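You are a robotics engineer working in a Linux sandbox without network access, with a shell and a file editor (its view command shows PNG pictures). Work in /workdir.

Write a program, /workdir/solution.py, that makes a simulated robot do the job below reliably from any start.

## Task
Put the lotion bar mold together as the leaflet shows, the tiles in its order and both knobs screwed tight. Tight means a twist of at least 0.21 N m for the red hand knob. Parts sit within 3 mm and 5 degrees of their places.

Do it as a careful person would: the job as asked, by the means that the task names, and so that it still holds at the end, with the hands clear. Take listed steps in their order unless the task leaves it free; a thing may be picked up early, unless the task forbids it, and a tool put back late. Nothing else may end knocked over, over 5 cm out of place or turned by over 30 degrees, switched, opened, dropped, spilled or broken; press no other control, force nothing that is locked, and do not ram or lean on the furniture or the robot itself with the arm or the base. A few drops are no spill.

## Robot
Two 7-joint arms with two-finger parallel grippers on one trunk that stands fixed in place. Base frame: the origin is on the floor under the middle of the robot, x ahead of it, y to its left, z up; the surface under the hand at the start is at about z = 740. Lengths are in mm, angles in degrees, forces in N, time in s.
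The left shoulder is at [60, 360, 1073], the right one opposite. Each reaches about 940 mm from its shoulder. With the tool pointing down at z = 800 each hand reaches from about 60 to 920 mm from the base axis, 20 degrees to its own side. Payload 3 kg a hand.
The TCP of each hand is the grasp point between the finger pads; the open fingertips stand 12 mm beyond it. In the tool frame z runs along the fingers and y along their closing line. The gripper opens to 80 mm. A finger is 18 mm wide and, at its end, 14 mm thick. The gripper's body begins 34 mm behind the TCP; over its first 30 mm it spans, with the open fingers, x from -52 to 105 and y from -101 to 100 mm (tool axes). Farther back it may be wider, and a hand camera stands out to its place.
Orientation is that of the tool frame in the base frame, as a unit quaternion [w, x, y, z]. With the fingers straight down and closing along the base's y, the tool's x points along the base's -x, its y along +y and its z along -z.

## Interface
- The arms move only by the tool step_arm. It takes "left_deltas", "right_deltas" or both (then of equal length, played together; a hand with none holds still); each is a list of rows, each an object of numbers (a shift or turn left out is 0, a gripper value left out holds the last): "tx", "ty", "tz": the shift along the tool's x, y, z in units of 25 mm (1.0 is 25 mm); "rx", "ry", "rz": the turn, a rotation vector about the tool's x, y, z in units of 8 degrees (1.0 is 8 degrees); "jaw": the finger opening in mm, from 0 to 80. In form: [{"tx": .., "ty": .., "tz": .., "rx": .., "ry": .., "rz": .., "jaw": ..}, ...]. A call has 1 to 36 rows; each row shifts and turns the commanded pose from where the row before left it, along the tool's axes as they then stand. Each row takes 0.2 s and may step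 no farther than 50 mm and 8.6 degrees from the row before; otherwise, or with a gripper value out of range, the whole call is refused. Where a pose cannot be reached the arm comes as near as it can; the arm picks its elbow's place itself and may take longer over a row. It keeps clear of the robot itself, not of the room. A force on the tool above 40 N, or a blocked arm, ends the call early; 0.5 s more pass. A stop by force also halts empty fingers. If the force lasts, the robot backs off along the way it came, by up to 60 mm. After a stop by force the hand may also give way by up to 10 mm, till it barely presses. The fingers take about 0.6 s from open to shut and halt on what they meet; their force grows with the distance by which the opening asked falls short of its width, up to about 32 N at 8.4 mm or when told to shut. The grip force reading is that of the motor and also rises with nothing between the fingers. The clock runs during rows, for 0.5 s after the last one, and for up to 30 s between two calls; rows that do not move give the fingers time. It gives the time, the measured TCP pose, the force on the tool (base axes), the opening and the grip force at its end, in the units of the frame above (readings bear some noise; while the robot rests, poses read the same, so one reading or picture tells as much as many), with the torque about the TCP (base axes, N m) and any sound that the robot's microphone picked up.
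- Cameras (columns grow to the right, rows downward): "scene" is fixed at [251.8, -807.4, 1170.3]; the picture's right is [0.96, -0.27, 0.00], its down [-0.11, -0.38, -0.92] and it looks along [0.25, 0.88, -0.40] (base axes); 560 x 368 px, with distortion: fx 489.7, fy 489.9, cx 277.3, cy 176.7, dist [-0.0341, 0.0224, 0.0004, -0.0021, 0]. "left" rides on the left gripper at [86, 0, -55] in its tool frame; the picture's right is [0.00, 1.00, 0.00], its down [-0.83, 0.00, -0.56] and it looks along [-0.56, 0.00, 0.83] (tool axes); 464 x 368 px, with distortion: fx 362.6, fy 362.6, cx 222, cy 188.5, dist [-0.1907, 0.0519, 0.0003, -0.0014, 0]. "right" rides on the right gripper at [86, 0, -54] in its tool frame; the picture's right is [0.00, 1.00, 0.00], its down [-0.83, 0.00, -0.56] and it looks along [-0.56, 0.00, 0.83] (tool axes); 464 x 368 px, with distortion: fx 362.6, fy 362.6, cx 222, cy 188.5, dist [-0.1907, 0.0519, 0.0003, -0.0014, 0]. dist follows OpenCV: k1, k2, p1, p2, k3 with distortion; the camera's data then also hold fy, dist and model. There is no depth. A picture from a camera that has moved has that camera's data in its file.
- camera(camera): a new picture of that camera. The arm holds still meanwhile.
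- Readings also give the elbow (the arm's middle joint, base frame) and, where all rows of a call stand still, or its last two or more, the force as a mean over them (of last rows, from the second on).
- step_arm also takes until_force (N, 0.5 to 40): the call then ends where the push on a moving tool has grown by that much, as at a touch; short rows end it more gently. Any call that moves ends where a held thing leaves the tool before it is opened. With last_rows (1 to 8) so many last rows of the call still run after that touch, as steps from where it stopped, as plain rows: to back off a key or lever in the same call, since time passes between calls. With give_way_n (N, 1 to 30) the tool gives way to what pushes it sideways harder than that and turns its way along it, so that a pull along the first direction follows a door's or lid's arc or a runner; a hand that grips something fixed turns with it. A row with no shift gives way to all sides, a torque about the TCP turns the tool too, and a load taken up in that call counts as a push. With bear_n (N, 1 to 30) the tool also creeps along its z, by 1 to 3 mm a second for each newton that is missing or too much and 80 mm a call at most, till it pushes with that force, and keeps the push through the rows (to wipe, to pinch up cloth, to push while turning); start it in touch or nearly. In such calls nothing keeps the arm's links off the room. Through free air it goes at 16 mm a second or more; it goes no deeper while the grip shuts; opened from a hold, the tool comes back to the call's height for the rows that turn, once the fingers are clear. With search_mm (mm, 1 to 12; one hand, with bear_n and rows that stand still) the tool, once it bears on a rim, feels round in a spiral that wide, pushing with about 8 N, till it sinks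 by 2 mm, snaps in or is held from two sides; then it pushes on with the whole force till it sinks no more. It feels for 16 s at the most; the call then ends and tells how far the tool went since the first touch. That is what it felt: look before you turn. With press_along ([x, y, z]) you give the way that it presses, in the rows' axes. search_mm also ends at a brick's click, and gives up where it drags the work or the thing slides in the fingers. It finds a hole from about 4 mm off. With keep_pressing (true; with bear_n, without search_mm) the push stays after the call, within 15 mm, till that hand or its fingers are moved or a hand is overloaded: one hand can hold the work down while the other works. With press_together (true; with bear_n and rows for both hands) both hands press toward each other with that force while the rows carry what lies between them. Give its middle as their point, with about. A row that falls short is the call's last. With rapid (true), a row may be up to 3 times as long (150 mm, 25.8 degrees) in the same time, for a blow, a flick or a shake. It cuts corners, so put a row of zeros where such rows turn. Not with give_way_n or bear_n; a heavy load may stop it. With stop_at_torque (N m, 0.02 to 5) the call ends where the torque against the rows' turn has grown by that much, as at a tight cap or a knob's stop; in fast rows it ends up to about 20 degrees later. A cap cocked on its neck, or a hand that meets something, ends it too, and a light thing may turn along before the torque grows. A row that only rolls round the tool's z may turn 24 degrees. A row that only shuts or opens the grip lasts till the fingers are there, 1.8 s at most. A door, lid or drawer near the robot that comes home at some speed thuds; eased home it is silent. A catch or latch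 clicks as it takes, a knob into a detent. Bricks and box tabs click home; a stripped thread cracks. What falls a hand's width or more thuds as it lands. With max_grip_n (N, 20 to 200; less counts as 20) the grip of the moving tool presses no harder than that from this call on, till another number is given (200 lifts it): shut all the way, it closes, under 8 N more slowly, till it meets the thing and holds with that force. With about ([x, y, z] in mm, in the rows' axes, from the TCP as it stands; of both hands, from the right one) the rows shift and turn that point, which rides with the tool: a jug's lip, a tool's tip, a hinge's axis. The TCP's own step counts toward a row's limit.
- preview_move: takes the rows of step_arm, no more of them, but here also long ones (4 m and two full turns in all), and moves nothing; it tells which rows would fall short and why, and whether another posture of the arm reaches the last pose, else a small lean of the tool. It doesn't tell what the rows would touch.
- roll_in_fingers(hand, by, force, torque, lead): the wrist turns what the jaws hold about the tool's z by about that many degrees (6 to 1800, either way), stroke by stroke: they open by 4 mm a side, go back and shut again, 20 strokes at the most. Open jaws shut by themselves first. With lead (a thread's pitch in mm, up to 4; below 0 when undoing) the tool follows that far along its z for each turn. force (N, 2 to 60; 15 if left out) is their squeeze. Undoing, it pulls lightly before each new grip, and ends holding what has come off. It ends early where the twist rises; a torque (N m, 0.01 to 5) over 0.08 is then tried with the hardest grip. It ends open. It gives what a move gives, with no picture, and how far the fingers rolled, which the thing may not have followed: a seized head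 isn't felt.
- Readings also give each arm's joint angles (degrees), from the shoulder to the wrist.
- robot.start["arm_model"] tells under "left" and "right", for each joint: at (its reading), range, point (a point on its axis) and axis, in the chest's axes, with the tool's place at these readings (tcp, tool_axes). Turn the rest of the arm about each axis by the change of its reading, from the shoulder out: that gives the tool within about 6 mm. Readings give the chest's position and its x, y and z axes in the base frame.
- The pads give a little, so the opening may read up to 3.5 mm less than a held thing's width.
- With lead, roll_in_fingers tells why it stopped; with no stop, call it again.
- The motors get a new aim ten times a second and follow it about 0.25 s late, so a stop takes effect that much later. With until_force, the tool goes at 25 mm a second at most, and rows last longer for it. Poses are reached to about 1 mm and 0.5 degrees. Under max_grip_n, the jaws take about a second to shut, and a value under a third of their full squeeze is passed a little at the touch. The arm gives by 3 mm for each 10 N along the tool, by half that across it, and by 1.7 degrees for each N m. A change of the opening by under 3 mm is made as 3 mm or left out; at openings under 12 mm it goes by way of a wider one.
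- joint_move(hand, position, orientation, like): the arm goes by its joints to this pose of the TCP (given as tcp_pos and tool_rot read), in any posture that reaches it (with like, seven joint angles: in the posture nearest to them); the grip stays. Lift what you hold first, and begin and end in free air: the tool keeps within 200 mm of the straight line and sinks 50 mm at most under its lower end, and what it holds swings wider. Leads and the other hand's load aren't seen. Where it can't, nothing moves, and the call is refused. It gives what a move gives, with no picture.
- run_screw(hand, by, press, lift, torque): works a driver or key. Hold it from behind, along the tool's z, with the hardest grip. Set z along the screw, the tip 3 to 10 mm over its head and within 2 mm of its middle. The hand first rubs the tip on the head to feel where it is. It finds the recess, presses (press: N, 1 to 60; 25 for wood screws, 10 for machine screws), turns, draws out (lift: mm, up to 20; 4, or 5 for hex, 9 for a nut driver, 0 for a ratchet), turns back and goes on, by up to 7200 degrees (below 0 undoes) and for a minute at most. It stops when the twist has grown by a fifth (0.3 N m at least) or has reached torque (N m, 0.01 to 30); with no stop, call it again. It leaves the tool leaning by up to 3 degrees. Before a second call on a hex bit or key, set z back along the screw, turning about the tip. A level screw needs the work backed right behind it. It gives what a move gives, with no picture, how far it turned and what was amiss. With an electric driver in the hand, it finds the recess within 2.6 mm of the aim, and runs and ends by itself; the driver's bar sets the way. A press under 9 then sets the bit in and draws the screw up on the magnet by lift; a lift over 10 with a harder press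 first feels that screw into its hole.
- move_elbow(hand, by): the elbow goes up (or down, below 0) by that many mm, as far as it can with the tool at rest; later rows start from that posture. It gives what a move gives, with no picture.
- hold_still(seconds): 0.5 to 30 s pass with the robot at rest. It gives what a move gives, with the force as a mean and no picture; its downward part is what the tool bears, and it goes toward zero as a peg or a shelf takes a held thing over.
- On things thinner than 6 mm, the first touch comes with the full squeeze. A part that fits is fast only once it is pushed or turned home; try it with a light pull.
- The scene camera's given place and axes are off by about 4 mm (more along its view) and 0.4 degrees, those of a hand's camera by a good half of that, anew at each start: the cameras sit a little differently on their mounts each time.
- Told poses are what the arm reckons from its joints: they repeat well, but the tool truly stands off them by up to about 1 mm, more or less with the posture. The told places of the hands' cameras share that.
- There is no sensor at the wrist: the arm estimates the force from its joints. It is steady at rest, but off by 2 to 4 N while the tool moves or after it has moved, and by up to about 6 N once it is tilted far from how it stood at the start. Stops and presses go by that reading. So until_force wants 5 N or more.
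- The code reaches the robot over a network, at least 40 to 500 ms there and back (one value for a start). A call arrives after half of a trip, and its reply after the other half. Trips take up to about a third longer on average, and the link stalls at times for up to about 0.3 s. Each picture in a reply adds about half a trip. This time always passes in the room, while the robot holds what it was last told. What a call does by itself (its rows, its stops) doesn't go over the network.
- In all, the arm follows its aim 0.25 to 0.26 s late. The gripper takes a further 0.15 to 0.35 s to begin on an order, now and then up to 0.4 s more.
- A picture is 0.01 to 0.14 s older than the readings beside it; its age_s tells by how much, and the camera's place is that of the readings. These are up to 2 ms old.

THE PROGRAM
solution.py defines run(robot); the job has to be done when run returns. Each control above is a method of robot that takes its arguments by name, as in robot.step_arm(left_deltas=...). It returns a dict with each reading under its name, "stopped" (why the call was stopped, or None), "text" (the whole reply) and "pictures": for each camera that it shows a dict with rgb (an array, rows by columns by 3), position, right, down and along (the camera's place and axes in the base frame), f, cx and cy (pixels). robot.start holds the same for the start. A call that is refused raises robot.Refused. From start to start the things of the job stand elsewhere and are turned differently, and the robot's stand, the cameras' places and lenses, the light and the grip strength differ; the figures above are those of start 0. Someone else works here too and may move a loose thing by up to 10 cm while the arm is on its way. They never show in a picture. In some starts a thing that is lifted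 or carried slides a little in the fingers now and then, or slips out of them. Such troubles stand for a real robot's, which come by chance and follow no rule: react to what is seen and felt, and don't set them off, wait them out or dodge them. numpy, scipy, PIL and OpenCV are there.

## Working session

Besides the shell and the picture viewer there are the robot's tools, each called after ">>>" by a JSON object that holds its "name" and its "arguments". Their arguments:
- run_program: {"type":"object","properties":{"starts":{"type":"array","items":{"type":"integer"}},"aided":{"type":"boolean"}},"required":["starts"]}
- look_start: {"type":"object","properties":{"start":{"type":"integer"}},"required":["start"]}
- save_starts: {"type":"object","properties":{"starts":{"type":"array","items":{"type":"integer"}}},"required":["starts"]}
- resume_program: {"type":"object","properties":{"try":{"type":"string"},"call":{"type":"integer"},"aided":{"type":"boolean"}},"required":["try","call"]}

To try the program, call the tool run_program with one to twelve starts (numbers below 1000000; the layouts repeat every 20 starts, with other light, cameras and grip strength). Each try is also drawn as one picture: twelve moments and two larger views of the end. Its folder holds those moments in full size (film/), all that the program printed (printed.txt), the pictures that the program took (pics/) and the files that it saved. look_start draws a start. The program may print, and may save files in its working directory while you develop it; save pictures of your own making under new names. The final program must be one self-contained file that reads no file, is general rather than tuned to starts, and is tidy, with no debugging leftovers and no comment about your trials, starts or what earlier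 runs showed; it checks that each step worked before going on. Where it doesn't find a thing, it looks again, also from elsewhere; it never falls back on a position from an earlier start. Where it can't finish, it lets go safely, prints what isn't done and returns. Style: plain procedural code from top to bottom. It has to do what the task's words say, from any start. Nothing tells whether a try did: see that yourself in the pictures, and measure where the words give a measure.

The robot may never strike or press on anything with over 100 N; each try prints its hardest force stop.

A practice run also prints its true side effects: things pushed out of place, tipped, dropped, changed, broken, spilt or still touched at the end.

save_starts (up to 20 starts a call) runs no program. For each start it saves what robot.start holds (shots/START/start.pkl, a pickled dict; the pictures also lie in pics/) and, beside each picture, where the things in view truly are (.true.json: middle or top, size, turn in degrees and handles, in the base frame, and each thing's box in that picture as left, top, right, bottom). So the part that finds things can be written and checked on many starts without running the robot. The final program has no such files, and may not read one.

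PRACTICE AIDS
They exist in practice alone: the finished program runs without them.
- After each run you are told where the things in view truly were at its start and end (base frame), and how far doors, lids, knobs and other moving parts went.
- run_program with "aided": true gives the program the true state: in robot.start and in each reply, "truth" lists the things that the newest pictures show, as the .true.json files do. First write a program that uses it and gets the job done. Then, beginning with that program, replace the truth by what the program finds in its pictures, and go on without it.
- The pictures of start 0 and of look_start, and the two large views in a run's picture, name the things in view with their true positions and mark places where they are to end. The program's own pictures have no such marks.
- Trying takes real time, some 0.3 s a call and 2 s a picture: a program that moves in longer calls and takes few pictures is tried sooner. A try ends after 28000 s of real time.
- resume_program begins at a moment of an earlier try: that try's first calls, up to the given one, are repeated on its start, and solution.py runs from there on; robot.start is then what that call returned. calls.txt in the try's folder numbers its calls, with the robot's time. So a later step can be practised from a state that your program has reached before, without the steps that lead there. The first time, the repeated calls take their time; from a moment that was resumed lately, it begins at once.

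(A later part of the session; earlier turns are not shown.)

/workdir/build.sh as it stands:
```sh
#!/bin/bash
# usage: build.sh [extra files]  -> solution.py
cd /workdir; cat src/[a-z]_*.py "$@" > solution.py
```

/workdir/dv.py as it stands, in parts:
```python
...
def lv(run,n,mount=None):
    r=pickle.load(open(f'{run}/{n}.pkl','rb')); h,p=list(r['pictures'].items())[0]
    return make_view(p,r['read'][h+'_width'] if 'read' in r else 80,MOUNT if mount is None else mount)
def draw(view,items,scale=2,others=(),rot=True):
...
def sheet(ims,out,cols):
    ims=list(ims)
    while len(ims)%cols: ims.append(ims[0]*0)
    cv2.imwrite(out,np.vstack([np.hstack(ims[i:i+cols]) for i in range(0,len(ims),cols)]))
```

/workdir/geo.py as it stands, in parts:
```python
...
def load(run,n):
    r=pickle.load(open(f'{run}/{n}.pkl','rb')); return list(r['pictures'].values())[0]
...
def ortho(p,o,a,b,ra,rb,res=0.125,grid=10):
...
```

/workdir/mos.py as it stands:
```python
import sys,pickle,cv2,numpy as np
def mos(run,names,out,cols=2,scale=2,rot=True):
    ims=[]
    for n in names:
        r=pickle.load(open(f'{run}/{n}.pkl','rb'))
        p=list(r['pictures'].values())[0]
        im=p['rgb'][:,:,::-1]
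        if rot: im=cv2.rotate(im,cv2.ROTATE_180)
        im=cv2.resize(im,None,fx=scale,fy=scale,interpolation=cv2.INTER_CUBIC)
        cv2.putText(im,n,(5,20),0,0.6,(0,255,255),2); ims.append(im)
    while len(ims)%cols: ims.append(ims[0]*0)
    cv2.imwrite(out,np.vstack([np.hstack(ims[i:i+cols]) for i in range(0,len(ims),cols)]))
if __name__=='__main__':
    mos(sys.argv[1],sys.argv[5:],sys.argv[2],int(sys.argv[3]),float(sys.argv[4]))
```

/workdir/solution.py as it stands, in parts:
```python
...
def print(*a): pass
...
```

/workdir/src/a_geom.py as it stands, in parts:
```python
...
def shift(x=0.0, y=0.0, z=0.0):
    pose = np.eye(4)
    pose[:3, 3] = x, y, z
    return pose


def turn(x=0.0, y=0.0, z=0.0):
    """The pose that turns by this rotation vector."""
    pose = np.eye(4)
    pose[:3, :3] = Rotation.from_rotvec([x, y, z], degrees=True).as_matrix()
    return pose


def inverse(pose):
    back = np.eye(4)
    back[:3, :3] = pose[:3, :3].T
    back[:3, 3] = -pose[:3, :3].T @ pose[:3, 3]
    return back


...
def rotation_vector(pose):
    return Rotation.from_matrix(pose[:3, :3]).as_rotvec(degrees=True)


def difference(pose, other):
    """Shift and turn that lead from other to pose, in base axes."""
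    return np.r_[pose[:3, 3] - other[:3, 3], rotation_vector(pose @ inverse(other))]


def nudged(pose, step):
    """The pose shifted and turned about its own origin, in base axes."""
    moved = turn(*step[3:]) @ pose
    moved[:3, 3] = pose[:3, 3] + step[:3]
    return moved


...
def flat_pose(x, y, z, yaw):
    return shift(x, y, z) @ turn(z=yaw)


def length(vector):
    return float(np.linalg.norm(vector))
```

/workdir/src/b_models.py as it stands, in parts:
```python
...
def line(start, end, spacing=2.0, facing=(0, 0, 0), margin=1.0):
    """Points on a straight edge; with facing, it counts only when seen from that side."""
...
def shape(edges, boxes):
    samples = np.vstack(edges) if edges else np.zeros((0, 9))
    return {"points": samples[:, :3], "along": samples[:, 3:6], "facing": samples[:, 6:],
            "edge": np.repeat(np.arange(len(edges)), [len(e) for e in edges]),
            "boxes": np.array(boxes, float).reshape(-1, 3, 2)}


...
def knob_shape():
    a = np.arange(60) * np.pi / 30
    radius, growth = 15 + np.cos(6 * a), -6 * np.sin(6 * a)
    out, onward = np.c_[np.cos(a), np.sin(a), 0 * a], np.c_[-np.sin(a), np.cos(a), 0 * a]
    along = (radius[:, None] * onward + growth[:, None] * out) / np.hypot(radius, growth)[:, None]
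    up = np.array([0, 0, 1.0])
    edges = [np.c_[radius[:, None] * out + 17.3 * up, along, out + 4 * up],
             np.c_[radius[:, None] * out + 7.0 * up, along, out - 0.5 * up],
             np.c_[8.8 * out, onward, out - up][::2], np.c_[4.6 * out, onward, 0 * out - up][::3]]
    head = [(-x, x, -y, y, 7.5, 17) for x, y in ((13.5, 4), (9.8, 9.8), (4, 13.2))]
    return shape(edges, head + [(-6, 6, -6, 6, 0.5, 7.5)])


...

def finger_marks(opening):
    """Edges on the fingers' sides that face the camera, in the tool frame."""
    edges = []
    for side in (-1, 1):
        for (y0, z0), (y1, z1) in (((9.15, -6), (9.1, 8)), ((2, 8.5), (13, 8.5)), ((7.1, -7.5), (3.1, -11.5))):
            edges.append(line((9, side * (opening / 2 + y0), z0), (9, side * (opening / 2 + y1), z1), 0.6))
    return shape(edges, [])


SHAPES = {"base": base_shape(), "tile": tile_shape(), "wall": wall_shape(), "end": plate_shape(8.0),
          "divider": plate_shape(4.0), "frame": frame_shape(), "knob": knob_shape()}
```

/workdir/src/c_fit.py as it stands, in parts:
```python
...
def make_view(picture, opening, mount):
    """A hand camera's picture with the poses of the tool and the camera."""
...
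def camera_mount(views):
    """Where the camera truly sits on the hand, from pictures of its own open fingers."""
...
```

View /workdir/tmp/a.png

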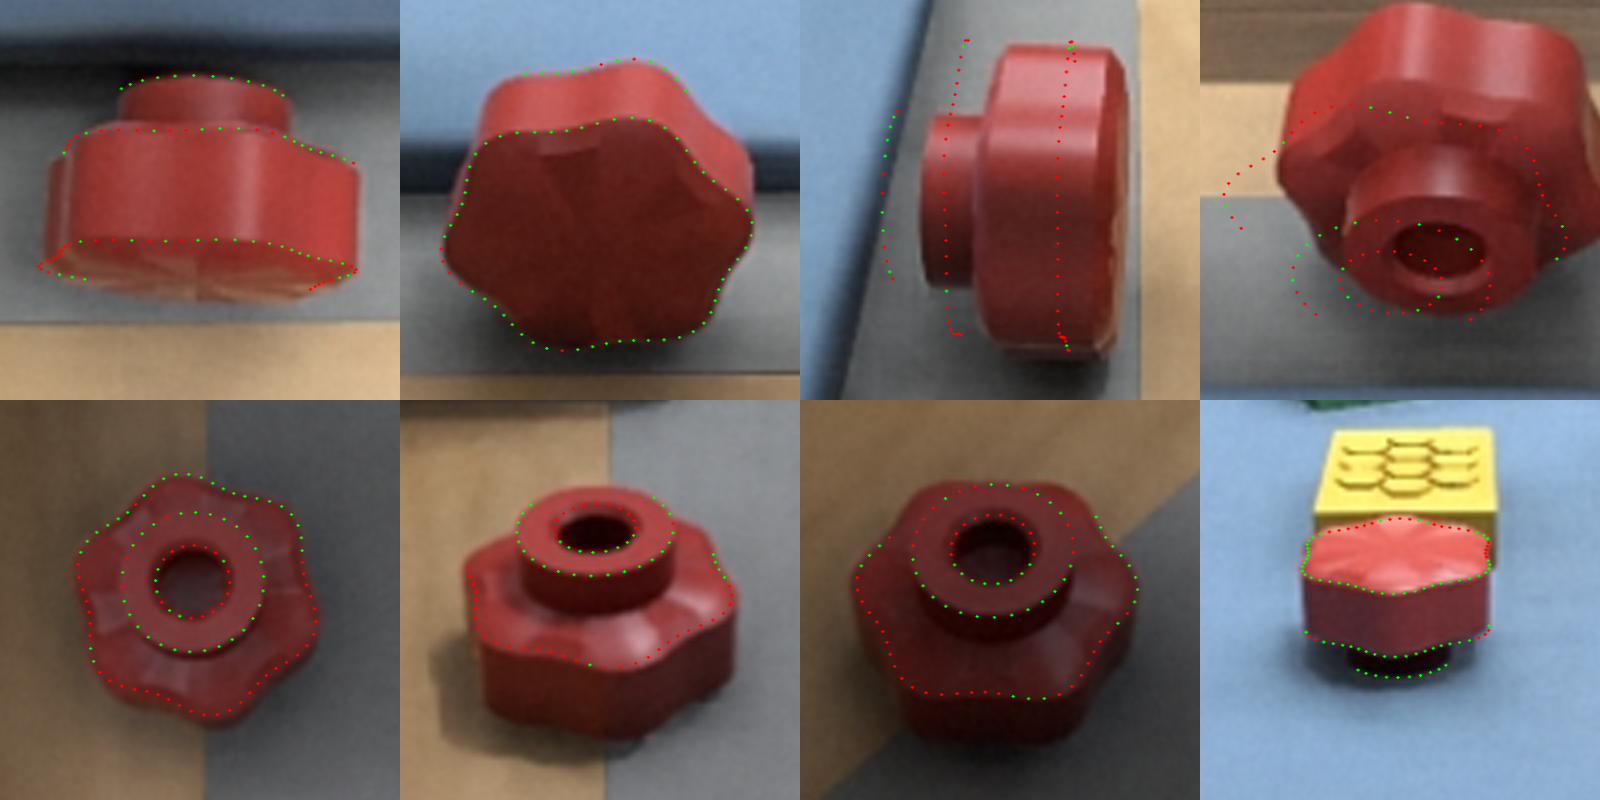

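```bash
cd /workdir && cat t_cal.py; cat > t_k3.py <<'E'
from dv import *
for run in ('runs/007_start1','runs/007_start3'):
    for i in range(4):
        v=lv(run,f'k{i}'); m=camera_mount([v])
        r=pickle.load(open(f'{run}/k{i}.pkl','rb'))
        print(run,i,None if m is None else difference(m,MOUNT),v['tool'][:3,3],r['pictures']['left']['age_s'])
    for f in sorted(glob.glob(run+'/pics/*left.json'))[:1]: print(open(f).read())
E
python3 t_k3.py; ls runs/007_start1 runs/007_start1/pics
```

```text
from dv import *
def cal(views,base,form,sig_view=0.3):
    mount=MOUNT.copy(); n=len(views); extra=np.zeros((n,3))
    for spread in (8,8,5,5,3,2,1.5,1,1,1):
        N=12+3*n
        H=np.zeros((N,N));b=np.zeros(N)
        for i,v in enumerate(views):
            v['camera']=shift(*extra[i])@v['tool']@mount
            pr=edge_probes(v,form,base,[],int(2*spread)+1); off,w=nearest_edges(pr,spread); w=robust(off,w,spread)
            J=np.zeros((len(off),N)); J[:,:6]=pose_slopes(pr,base[:3,3])
            Jc=-pose_slopes(pr,v['camera'][:3,3]); R=v['tool'][:3,:3]
            J[:,6:9]=Jc[:,:3]@R; J[:,9:12]=Jc[:,3:]@R; J[:,12+3*i:15+3*i]=Jc[:,:3]
            H+=J.T@(J*w[:,None]); b+=J.T@(w*off)
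            v['stat']=(len(off),round(np.mean((abs(off)<0.8)&(w>0)),2),round(np.sqrt((w*off**2).sum()/w.sum()),2))
        sig=np.r_[50,50,5,0.15,0.15,20, 2.5,2.5,2.5,.3,.3,.3,[sig_view]*(3*n)]
        cur=np.r_[0,0,base[2,3]-750,np.degrees(-base[1,2]),np.degrees(base[0,2]),0,difference(mount,MOUNT),extra.ravel()]
        st=np.linalg.solve(H+np.diag(1/sig**2),b-cur/sig**2)
        base=nudged(base,st[:6]);mount=nudged(mount,st[6:12]);extra+=st[12:].reshape(-1,3)
    return base,mount,extra
B={0:(511,-60,-90),1:(661,140,-90),3:(611,40,-90),6:(602,-41,88)}
if __name__=='__main__':
  for s in B:
    for h in ('left','right'):
        views=[lv(f'runs/006_start{s}',f'{h}_c{i}') for i in range(5)]
        b0=flat_pose(B[s][0],B[s][1],750,B[s][2])
        base,mount,extra=cal(views,b0,SHAPES['base'])
        print(s,h,'base',difference(base,b0),'mount',difference(mount,MOUNT),'ex',np.abs(extra).max().round(2),[v['stat'][1:] for v in views][:2])
        if s==0 and h=='left': sheet([draw(v,[(SHAPES['base'],base)]) for v in views[1:3]],'tmp/a.png',2)
runs/007_start1 0 [-0.28  1.15 -0.7  -0.01 -0.    0.  ] [503.14 337.56 817.08] 0.044
runs/007_start1 1 [-0.3   1.16 -0.66 -0.   -0.   -0.  ] [455.74 337.97 821.61] 0.038
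runs/007_start1 2 [-3.93 -1.22  2.33 -0.01 -0.    0.01] [471.42 359.95 819.6 ] 0.03
runs/007_start1 3 [-4.16 -1.39  2.12 -0.05 -0.    0.04] [481.61 337.35 822.74] 0.024
{"position": [413.2, 406.3, 1093.8], "right": [-0.0014, 1.0, 0.0011], "down": [0.8267, 0.0005, 0.5626], "along": [0.5626, 0.0017, -0.8267], "f": 362.6, "cx": 222.0, "cy": 188.5, "fy": 362.6, "dist": [-0.1907, 0.0519, 0.0003, -0.0014, 0], "model": "radial", "age_s": 0.027}
runs/007_start3 0 [-4.   -1.92  0.63 -0.04  0.    0.03] [816.17 305.62 849.17] 0.022
runs/007_start3 1 [-4.06 -1.92  0.73 -0.05  0.    0.04] [821.66 352.42 826.48] 0.049
runs/007_start3 2 [-4.01 -1.91  0.64 -0.02  0.    0.02] [815.47 319.41 834.14] 0.026
runs/007_start3 3 [-4.   -1.92  0.63 -0.04 -0.    0.04] [549.2  346.44 804.49] 0.024
{"position": [418.6, 256.4, 1070.7], "right": [-0.0016, 1.0, 0.0018], "down": [0.8265, 0.0004, 0.5629], "along": [0.5629, 0.0024, -0.8265], "f": 362.6, "cx": 222.0, "cy": 188.5, "fy": 362.6, "dist": [-0.1907, 0.0519, 0.0003, -0.0014, 0], "model": "radial", "age_s": 0.039}
runs/007_start1:
calls.txt
film
film.png
k0.pkl
k1.pkl
k2.pkl
k3.pkl
pics
printed.txt
solution.py

runs/007_start1/pics:
000_left.json
000_left.png
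000_right.json
000_right.png
000_scene.json
000_scene.png
005_left.json
005_left.png
008_left.json
008_left.png
012_left.json
012_left.png
016_left.json
016_left.png
```

```bash
cd /workdir && cat > t_k4.py <<'E'
from dv import *
ims=[]
for run,i in (('runs/007_start1',0),('runs/007_start1',2),('runs/007_start1',3)):
    v=lv(run,f'k{i}'); 
    alone = dict(v, tool=shift(z=-1000), camera=MOUNT)
    seen, share = fit([alone], finger_marks(80), np.eye(4), search=(8, 8, 8, 0, 0, 0), freedom=(4, 4, 4, 0.15, 0.15, 0.15))
    print(share)
    im=draw(alone,[(finger_marks(80),seen)],4)
    ims.append(np.hstack([im[:400,:640],im[:400,-640:]]))
sheet(ims,'tmp/a.png',1)
E
python3 t_k4.py
```

```text
0.9390243902439024
0.7682926829268293
0.7073170731707317
```

View /workdir/tmp/a.png

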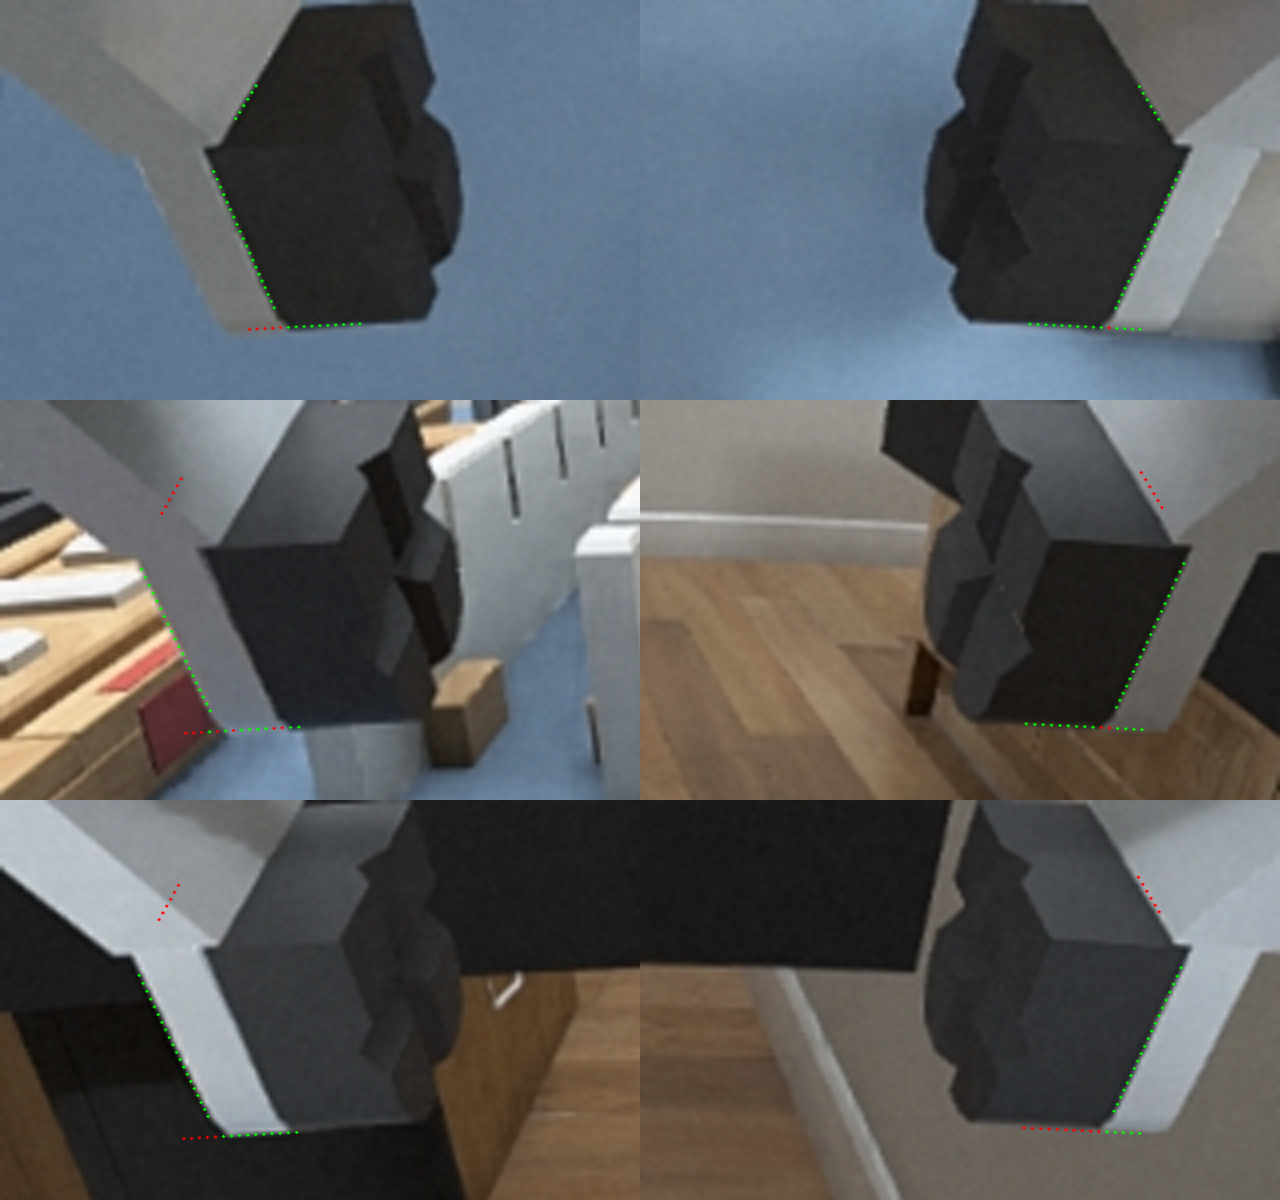

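```bash
cd /workdir && cat > t_k5.py <<'E'
from dv import *
import geo
m=camera_mount([lv('runs/007_start1','k0')])
def P(v,c): return dict(rgb=v['rgb'].astype(np.uint8),position=c[:3,3],right=c[:3,0],down=c[:3,1],along=c[:3,2],f=v['focal'][0],fy=v['focal'][1],cx=v['centre'][0],cy=v['centre'][1],dist=v['dist'])
ims=[]
for n in ('k0','k3'):
  for s in (1,-1):
    v=lv('runs/007_start1',n); v['rgb']=255*(v['rgb']/255)**0.6
    ims.append(geo.ortho(P(v,m),[9,s*39.95,0],[0,s,0],[0,0,-1],(-6,30),(-14,24),0.06))
sheet(ims,'tmp/a.png',2)
E
python3 t_k5.py
```

```text
(no output)
```

View /workdir/tmp/a.png

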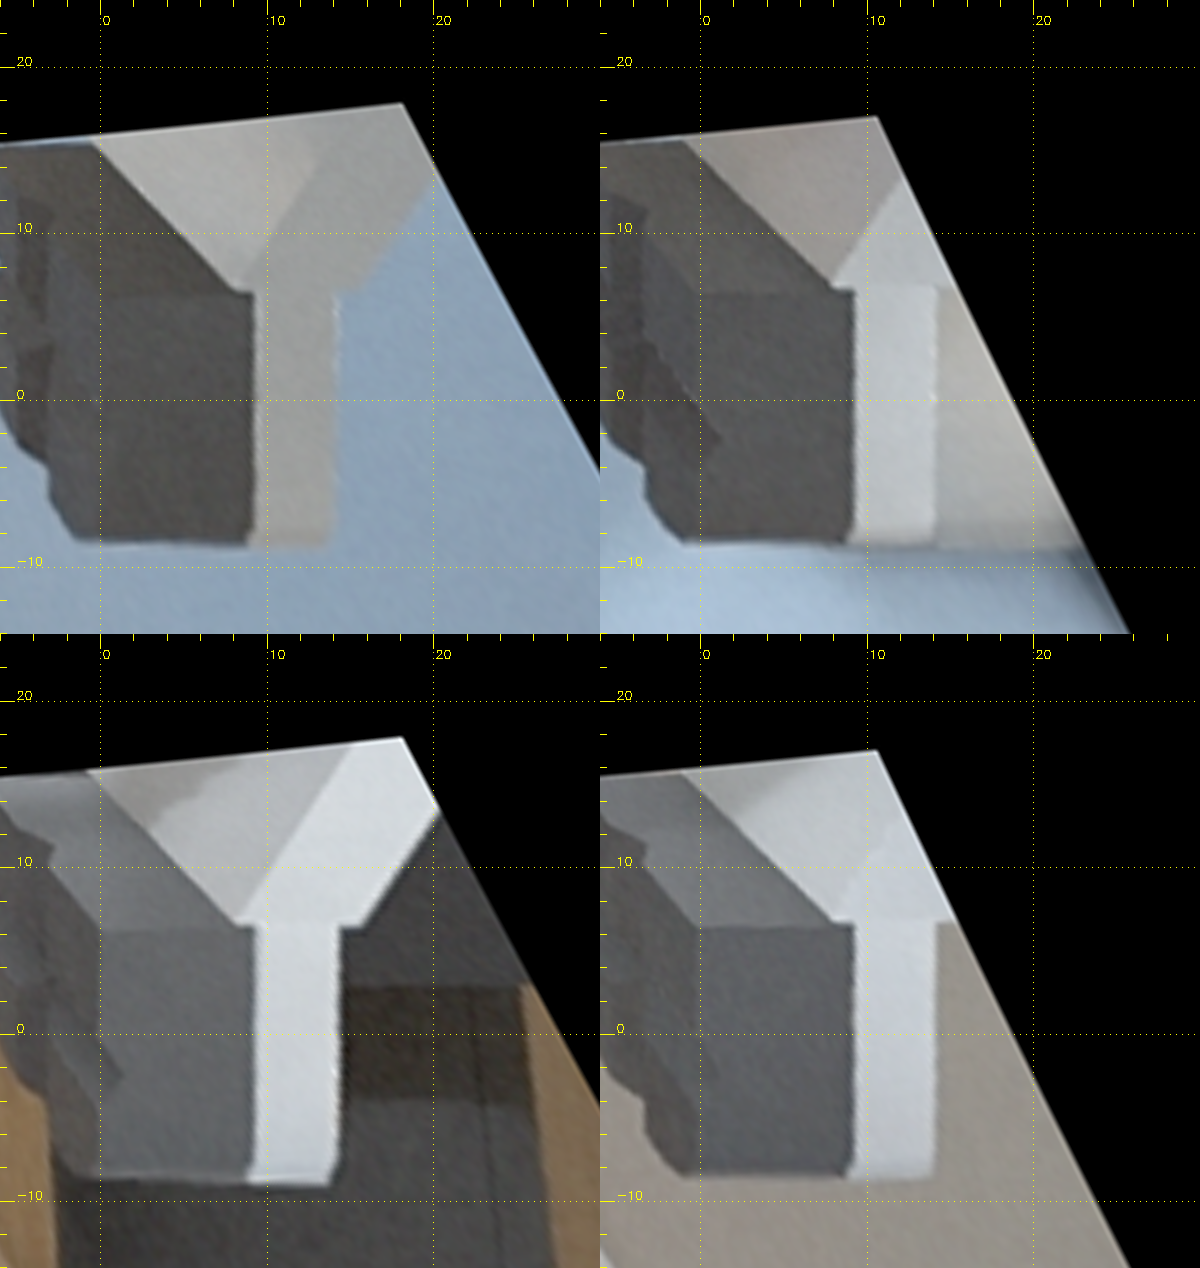

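```bash
cd /workdir && python3 - <<'E'
s=open('/workdir/src/b_models.py').read()
old=s[s.index('def finger_marks'):s.index('SHAPES =')]
new='''def finger_marks(opening):
    """Edges on the fingers' sides that face the camera, in the tool frame."""
    marks = (((9.15, -6), (9.1, 8)), ((14.15, -6), (14.05, 8)), ((0, 8.5), (13, 8.5)), ((0, -6.5), (9, -6.5)),
             ((7.6, -7), (0.3, -14.4)))
    return shape([line((9, side * (opening / 2 + y0), z0), (9, side * (opening / 2 + y1), z1), 0.6)
                  for side in (-1, 1) for (y0, z0), (y1, z1) in marks], [])


'''
open('/workdir/src/b_models.py','w').write(s.replace(old,new))
E
cat > t_k3.py <<'E'
from dv import *
for run,names in [(f'runs/007_start{s}',[f'k{i}' for i in range(4)]) for s in (1,3)]+[(f'runs/006_start{s}',[f's{h[0]}1',f's{h[0]}2']+[f'{h}_c{i}' for i in range(5)]) for s in (0,1,3,6) for h in ('left','right')]:
    ms=[camera_mount([lv(run,n)]) for n in names]
    d=np.array([difference(m,MOUNT)[:3] for m in ms if m is not None])
    print(run,len(d),len(ms),np.median(d,0),np.abs(d-np.median(d,0)).max(0), difference(camera_mount([lv(run,n) for n in names[:2]]),MOUNT)[:3])
E
python3 t_k3.py; sed -i 's/m=cal(.runs\/007_start1.,.k2.)/m=cal("runs\/007_start1","k0")/' t_knob2.py; python3 t_knob2.py
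```

```text
runs/007_start1 4 4 [-0.31  1.12 -0.72] [0.15 0.06 0.02] [-0.27  1.13 -0.74]
runs/007_start3 4 4 [-4.01 -1.91  0.6 ] [0.09 0.06 0.03] [-4.02 -1.88  0.55]
runs/006_start0 7 7 [-0.74 -1.37  1.05] [0.06 0.11 0.32] [-0.74 -1.36  1.07]
runs/006_start0 7 7 [-0.24 -0.3  -0.13] [0.15 0.07 0.05] [-0.24 -0.3  -0.14]
runs/006_start1 7 7 [-0.31  1.1  -0.73] [0.09 0.04 0.06] [-0.3   1.11 -0.72]
runs/006_start1 7 7 [1.35 1.23 1.21] [0.1  0.03 0.05] [1.35 1.2  1.21]
runs/006_start3 7 7 [-4.01 -1.9   0.59] [0.08 0.09 0.15] [-3.99 -1.91  0.62]
runs/006_start3 7 7 [ 1.05  1.8  -2.9 ] [0.08 0.1  0.15] [ 1.05  1.79 -2.93]
runs/006_start6 7 7 [-2.14 -0.9  -2.71] [0.08 0.12 0.26] [-2.09 -0.91 -2.74]
runs/006_start6 7 7 [-0.46 -2.33 -0.68] [0.17 0.05 0.17] [-0.47 -2.33 -0.67]
(array([[  0.03,   0.04,  -1.  , 492.1 ],
       [  0.64,   0.77,   0.05, 337.87],
       [  0.77,  -0.64,  -0.  , 756.27],
       [  0.  ,   0.  ,   0.  ,   1.  ]]), 0.6006600660066007)
(array([[ -0.94,   0.34,  -0.03, 822.23],
       [  0.34,   0.94,  -0.04, 312.1 ],
       [  0.01,  -0.04,  -1.  , 758.63],
       [  0.  ,   0.  ,   0.  ,   1.  ]]), 0.5663082437275986)
(array([[  1.  ,  -0.01,  -0.01, 586.16],
       [  0.01,   1.  ,  -0.  , 349.45],
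       [  0.01,   0.  ,   1.  , 749.95],
       [  0.  ,   0.  ,   0.  ,   1.  ]]), 0.6808510638297872)
```

View /workdir/tmp/a.png

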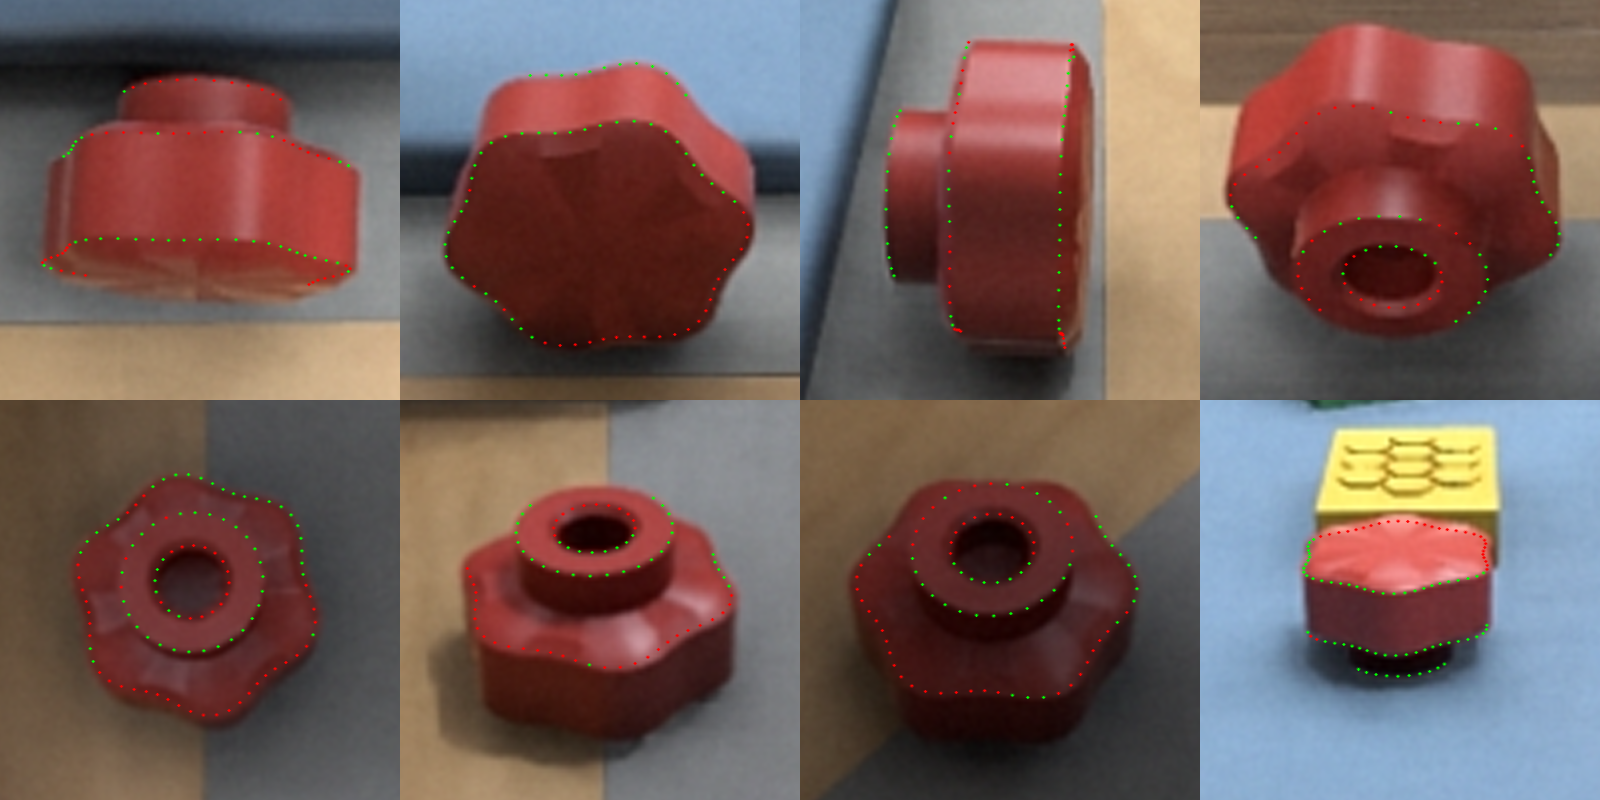

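```bash
cd /workdir && python3 - <<'E'
s=open('/workdir/src/b_models.py').read()
old=s[s.index('    edges = [np.c_[radius[:, None] * out + 17.3'):s.index('    head = [')]
new='''    rim = radius[:, None] * out
    edges = [np.c_[rim + 17.3 * up, along, out + 0.3 * up], np.c_[0.89 * rim + 19 * up, along, -out - up],
             np.c_[rim + 7 * up, along, out - 0.4 * up],
             np.c_[9 * out, onward, out - up][::2], np.c_[4.4 * out, onward, 0 * out - up][::3]]
'''
open('/workdir/src/b_models.py','w').write(s.replace(old,new))
E
python3 mos.py runs/006_start6 tmp/a.png 2 1.6 sl1 sl2 sr1 sr2
```

```text
(no output)
```

View /workdir/tmp/a.png

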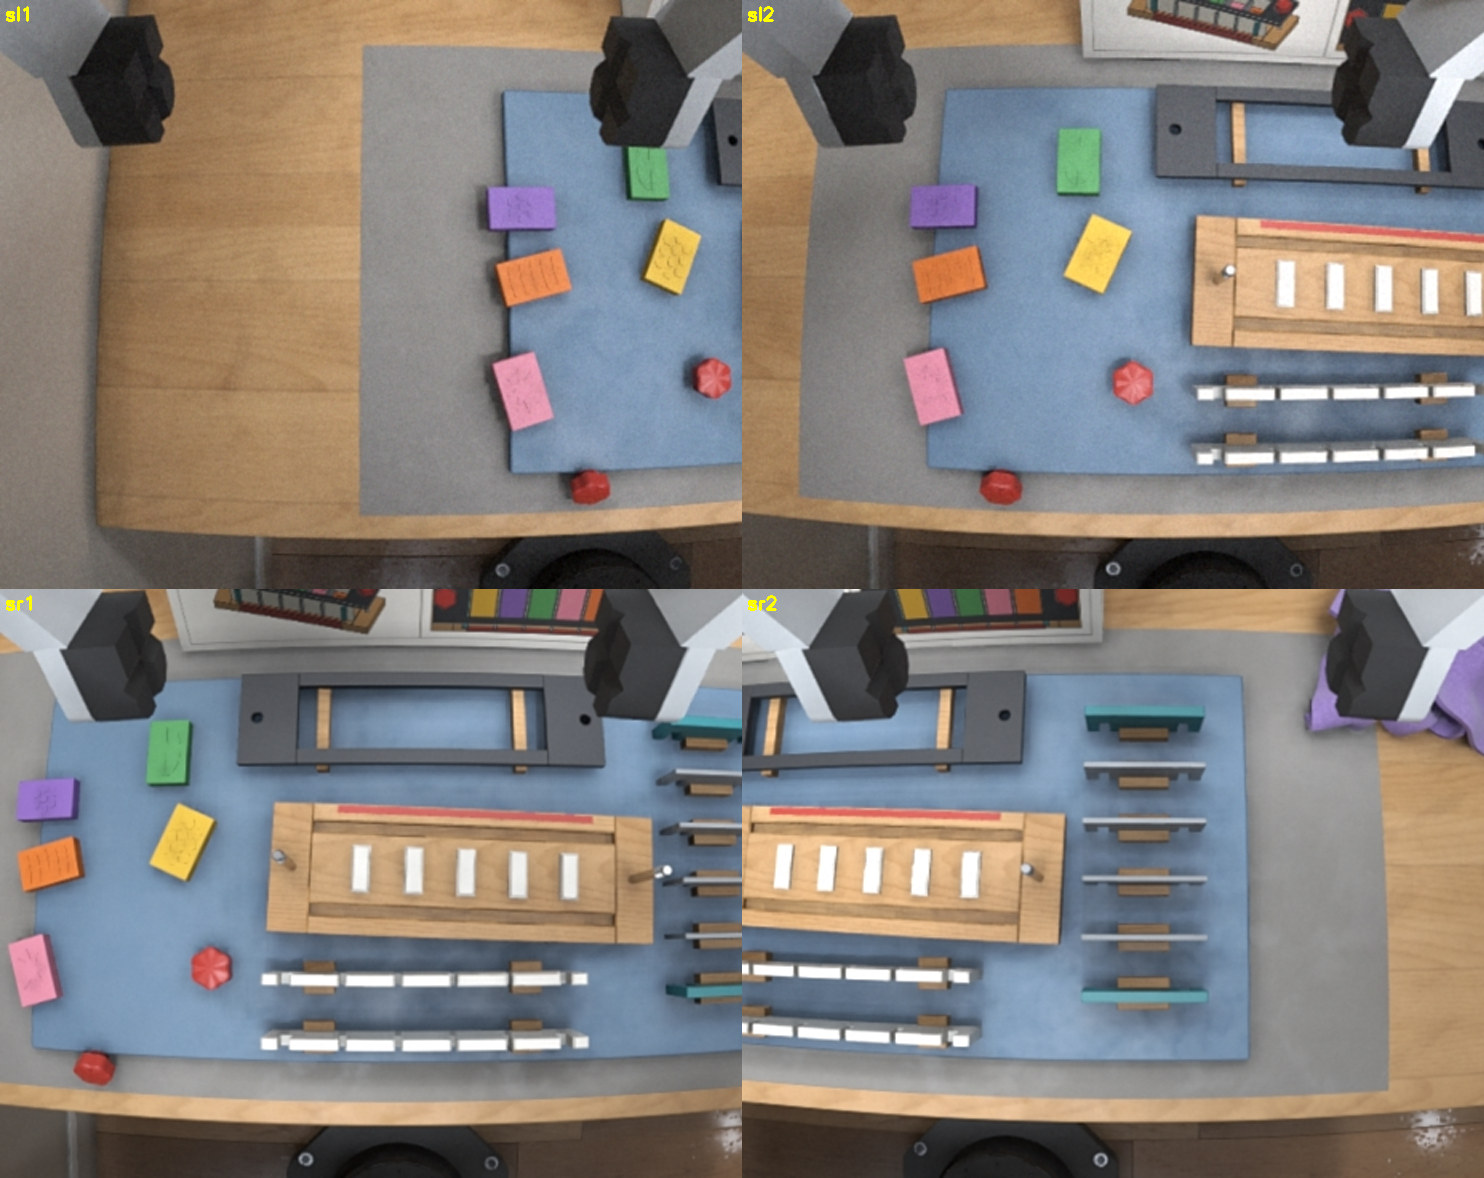

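```bash
cd /workdir && cat > src/e_arm.py <<'E'
# ---------------------------------------------------------------- moving an arm
# An arm's poses are kept as its camera reckons them; "aim" is the pose last commanded.

DOWN = turn(y=180)
SIDE = {"left": 1, "right": -1}
OPEN = 80.0


def tool_pose(x, y, z, yaw=0.0, tilt=0.0):
    """Fingers down. At yaw 0 the camera is on the robot's side; tilt raises it."""
    return flat_pose(x, y, z, yaw) @ turn(y=tilt) @ DOWN


def take_reading(arm, reply):
    hand = arm["hand"]
    w, x, y, z = reply[hand + "_tool_rot"]
    arm["pose"] = shift(*(reply[hand + "_tcp_pos"] + arm["offset"]))
    arm["pose"][:3, :3] = Rotation.from_quat([x, y, z, w]).as_matrix()
    arm["opening"], arm["force"] = reply[hand + "_width"], np.array(reply[hand + "_ft_force"])
    arm["stopped"] = reply["stopped"]


def new_arm(robot, hand):
    told = make_view(robot.start["pictures"][hand], OPEN, MOUNT)["tool"][:3, 3]
    arm = {"robot": robot, "hand": hand, "offset": told - robot.start[hand + "_tcp_pos"], "mount": MOUNT}
    take_reading(arm, robot.start)
    arm["aim"] = arm["pose"]
    return arm


def between(start, goal, pace):
    """Poses from start to goal, at most pace mm and 8 degrees apart."""
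    step = difference(goal, start)
    count = max(1, int(np.ceil(max(length(step[:3]) / pace, length(step[3:]) / 8))))
    return [nudged(start, step * (i + 1) / count) for i in range(count)]


def rows_through(poses):
    rows = []
    for here, there in zip(poses, poses[1:]):
        local = inverse(here) @ there
        values = np.r_[local[:3, 3] / 25, rotation_vector(local) / 8]
        rows.append(dict(zip(("tx", "ty", "tz", "rx", "ry", "rz"), values.tolist())))
    return rows


def move(arm, *path, jaw=None, pace=40.0, rest=1, **options):
    """Moves through the poses, then rests for some rows. Tells whether the tool got there."""
    poses = [arm["aim"]]
    for goal in path:
        poses += between(poses[-1], goal, pace)
    rows = rows_through(poses) + [{} for _ in range(rest)]
    if jaw is not None:
        rows[0]["jaw"] = float(jaw)
    for first in range(0, len(rows), 36):
        take_reading(arm, arm["robot"].step_arm(**{arm["hand"] + "_deltas": rows[first:first + 36]}, **options))
        miss = difference(arm["pose"], poses[min(first + 36, len(poses) - 1)])
        if arm["stopped"] or length(miss[:3]) > 6 or length(miss[3:]) > 3:
            arm["aim"] = arm["pose"]
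            return False
    arm["aim"] = nudged(poses[-1], 0.5 * miss)
    return True


def look(arm):
    picture = arm["robot"].camera(camera=arm["hand"])["pictures"][arm["hand"]]
    return make_view(picture, arm["opening"], arm["mount"])


E
cat > dev_log.py <<'E'
# ---- development hooks
import pickle as _pk, time as _time
np.set_printoptions(suppress=True, linewidth=220, precision=2)
_LOG = open("log.txt", "w")
_N = {"view": 0, "call": 0, "t": 0}
def log(*a):
    print(f"[{_N['call']} {_N['t']:.0f}s]", *a, file=_LOG, flush=True)
class _Spy:
    def __init__(self, robot): self._r = robot; self.start = robot.start; self.Refused = robot.Refused
    def __getattr__(self, name):
        f = getattr(self._r, name)
        def g(**k):
            _N["call"] += 1
            r = f(**k)
            _N["t"] = r.get("time_s", _N["t"]); _N["last"] = r
            if name == "camera":
                _N["pic"] = r["pictures"]
                if "truth" in r: _N["truth"] = r["truth"]
            elif name != "step_arm" or r["stopped"] or "sound" in r["text"] or "hear" in r["text"]:
                log("  reply", name, {a: b for a, b in k.items() if "deltas" not in a}, r["stopped"], "|", " / ".join(l for l in r["text"].splitlines() if not l.startswith(("left_", "right_", "chest", "time_s"))))
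            return r
        return g
_move, _look, _new_arm = move, look, new_arm
def new_arm(robot, hand): return _new_arm(_Spy(robot), hand)
def move(arm, *path, **k):
    goal = path[-1] if path else arm["aim"]
    ok = _move(arm, *path, **k)
    log(" move", arm["hand"][0], goal[:3, 3].round(1), "miss", difference(arm["pose"], goal), "F", arm["force"], "w", arm["opening"], k, "" if ok else "NOT")
    return ok
def look(arm):
    v = _look(arm)
    v["n"] = _N["view"]; _N["view"] += 1
    _pk.dump({"picture": _N["pic"][arm["hand"]], "opening": arm["opening"], "mount": arm["mount"], "hand": arm["hand"], "truth": _N.get("truth"), "gain": arm.get("gain")}, open(f"v{v['n']:03d}.pkl", "wb"))
    log(" look", v["n"], "tool-read", difference(v["tool"], arm["pose"]))
    return v
E
cat > x_survey.py <<'E'
def run(robot):
    arms = {h: new_arm(robot, h) for h in SIDE}
    move(arms["right"], tool_pose(400, -420, 1080))
    for h, ys in (("left", (160, 420)), ("right", (20, -240))):
        a = arms[h]
        move(a, tool_pose(590, ys[1], 1110, 0, 28)); look(a)
        move(a, tool_pose(590, ys[0], 1110, 0, 28)); look(a)
        move(a, tool_pose(560, ys[0]-SIDE[h]*30, 1060, 0, 5)); look(a)
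        move(a, tool_pose(560, ys[1]-SIDE[h]*40, 1060, 0, 5)); look(a)
        move(a, tool_pose(400, SIDE[h]*420, 1080))
E
./build.sh dev_log.py x_survey.py; cat >> dv.py <<'E'
def vv(run,n,mount=None):
    r=pickle.load(open(f'{run}/v{n:03d}.pkl','rb'))
    v=make_view(r['picture'],r['opening'],r['mount'] if mount is None else mount); v['hand']=r['hand']; v['truth']=r.get('truth'); v['n']=n
    return v
E
```

```text
(no output)
```

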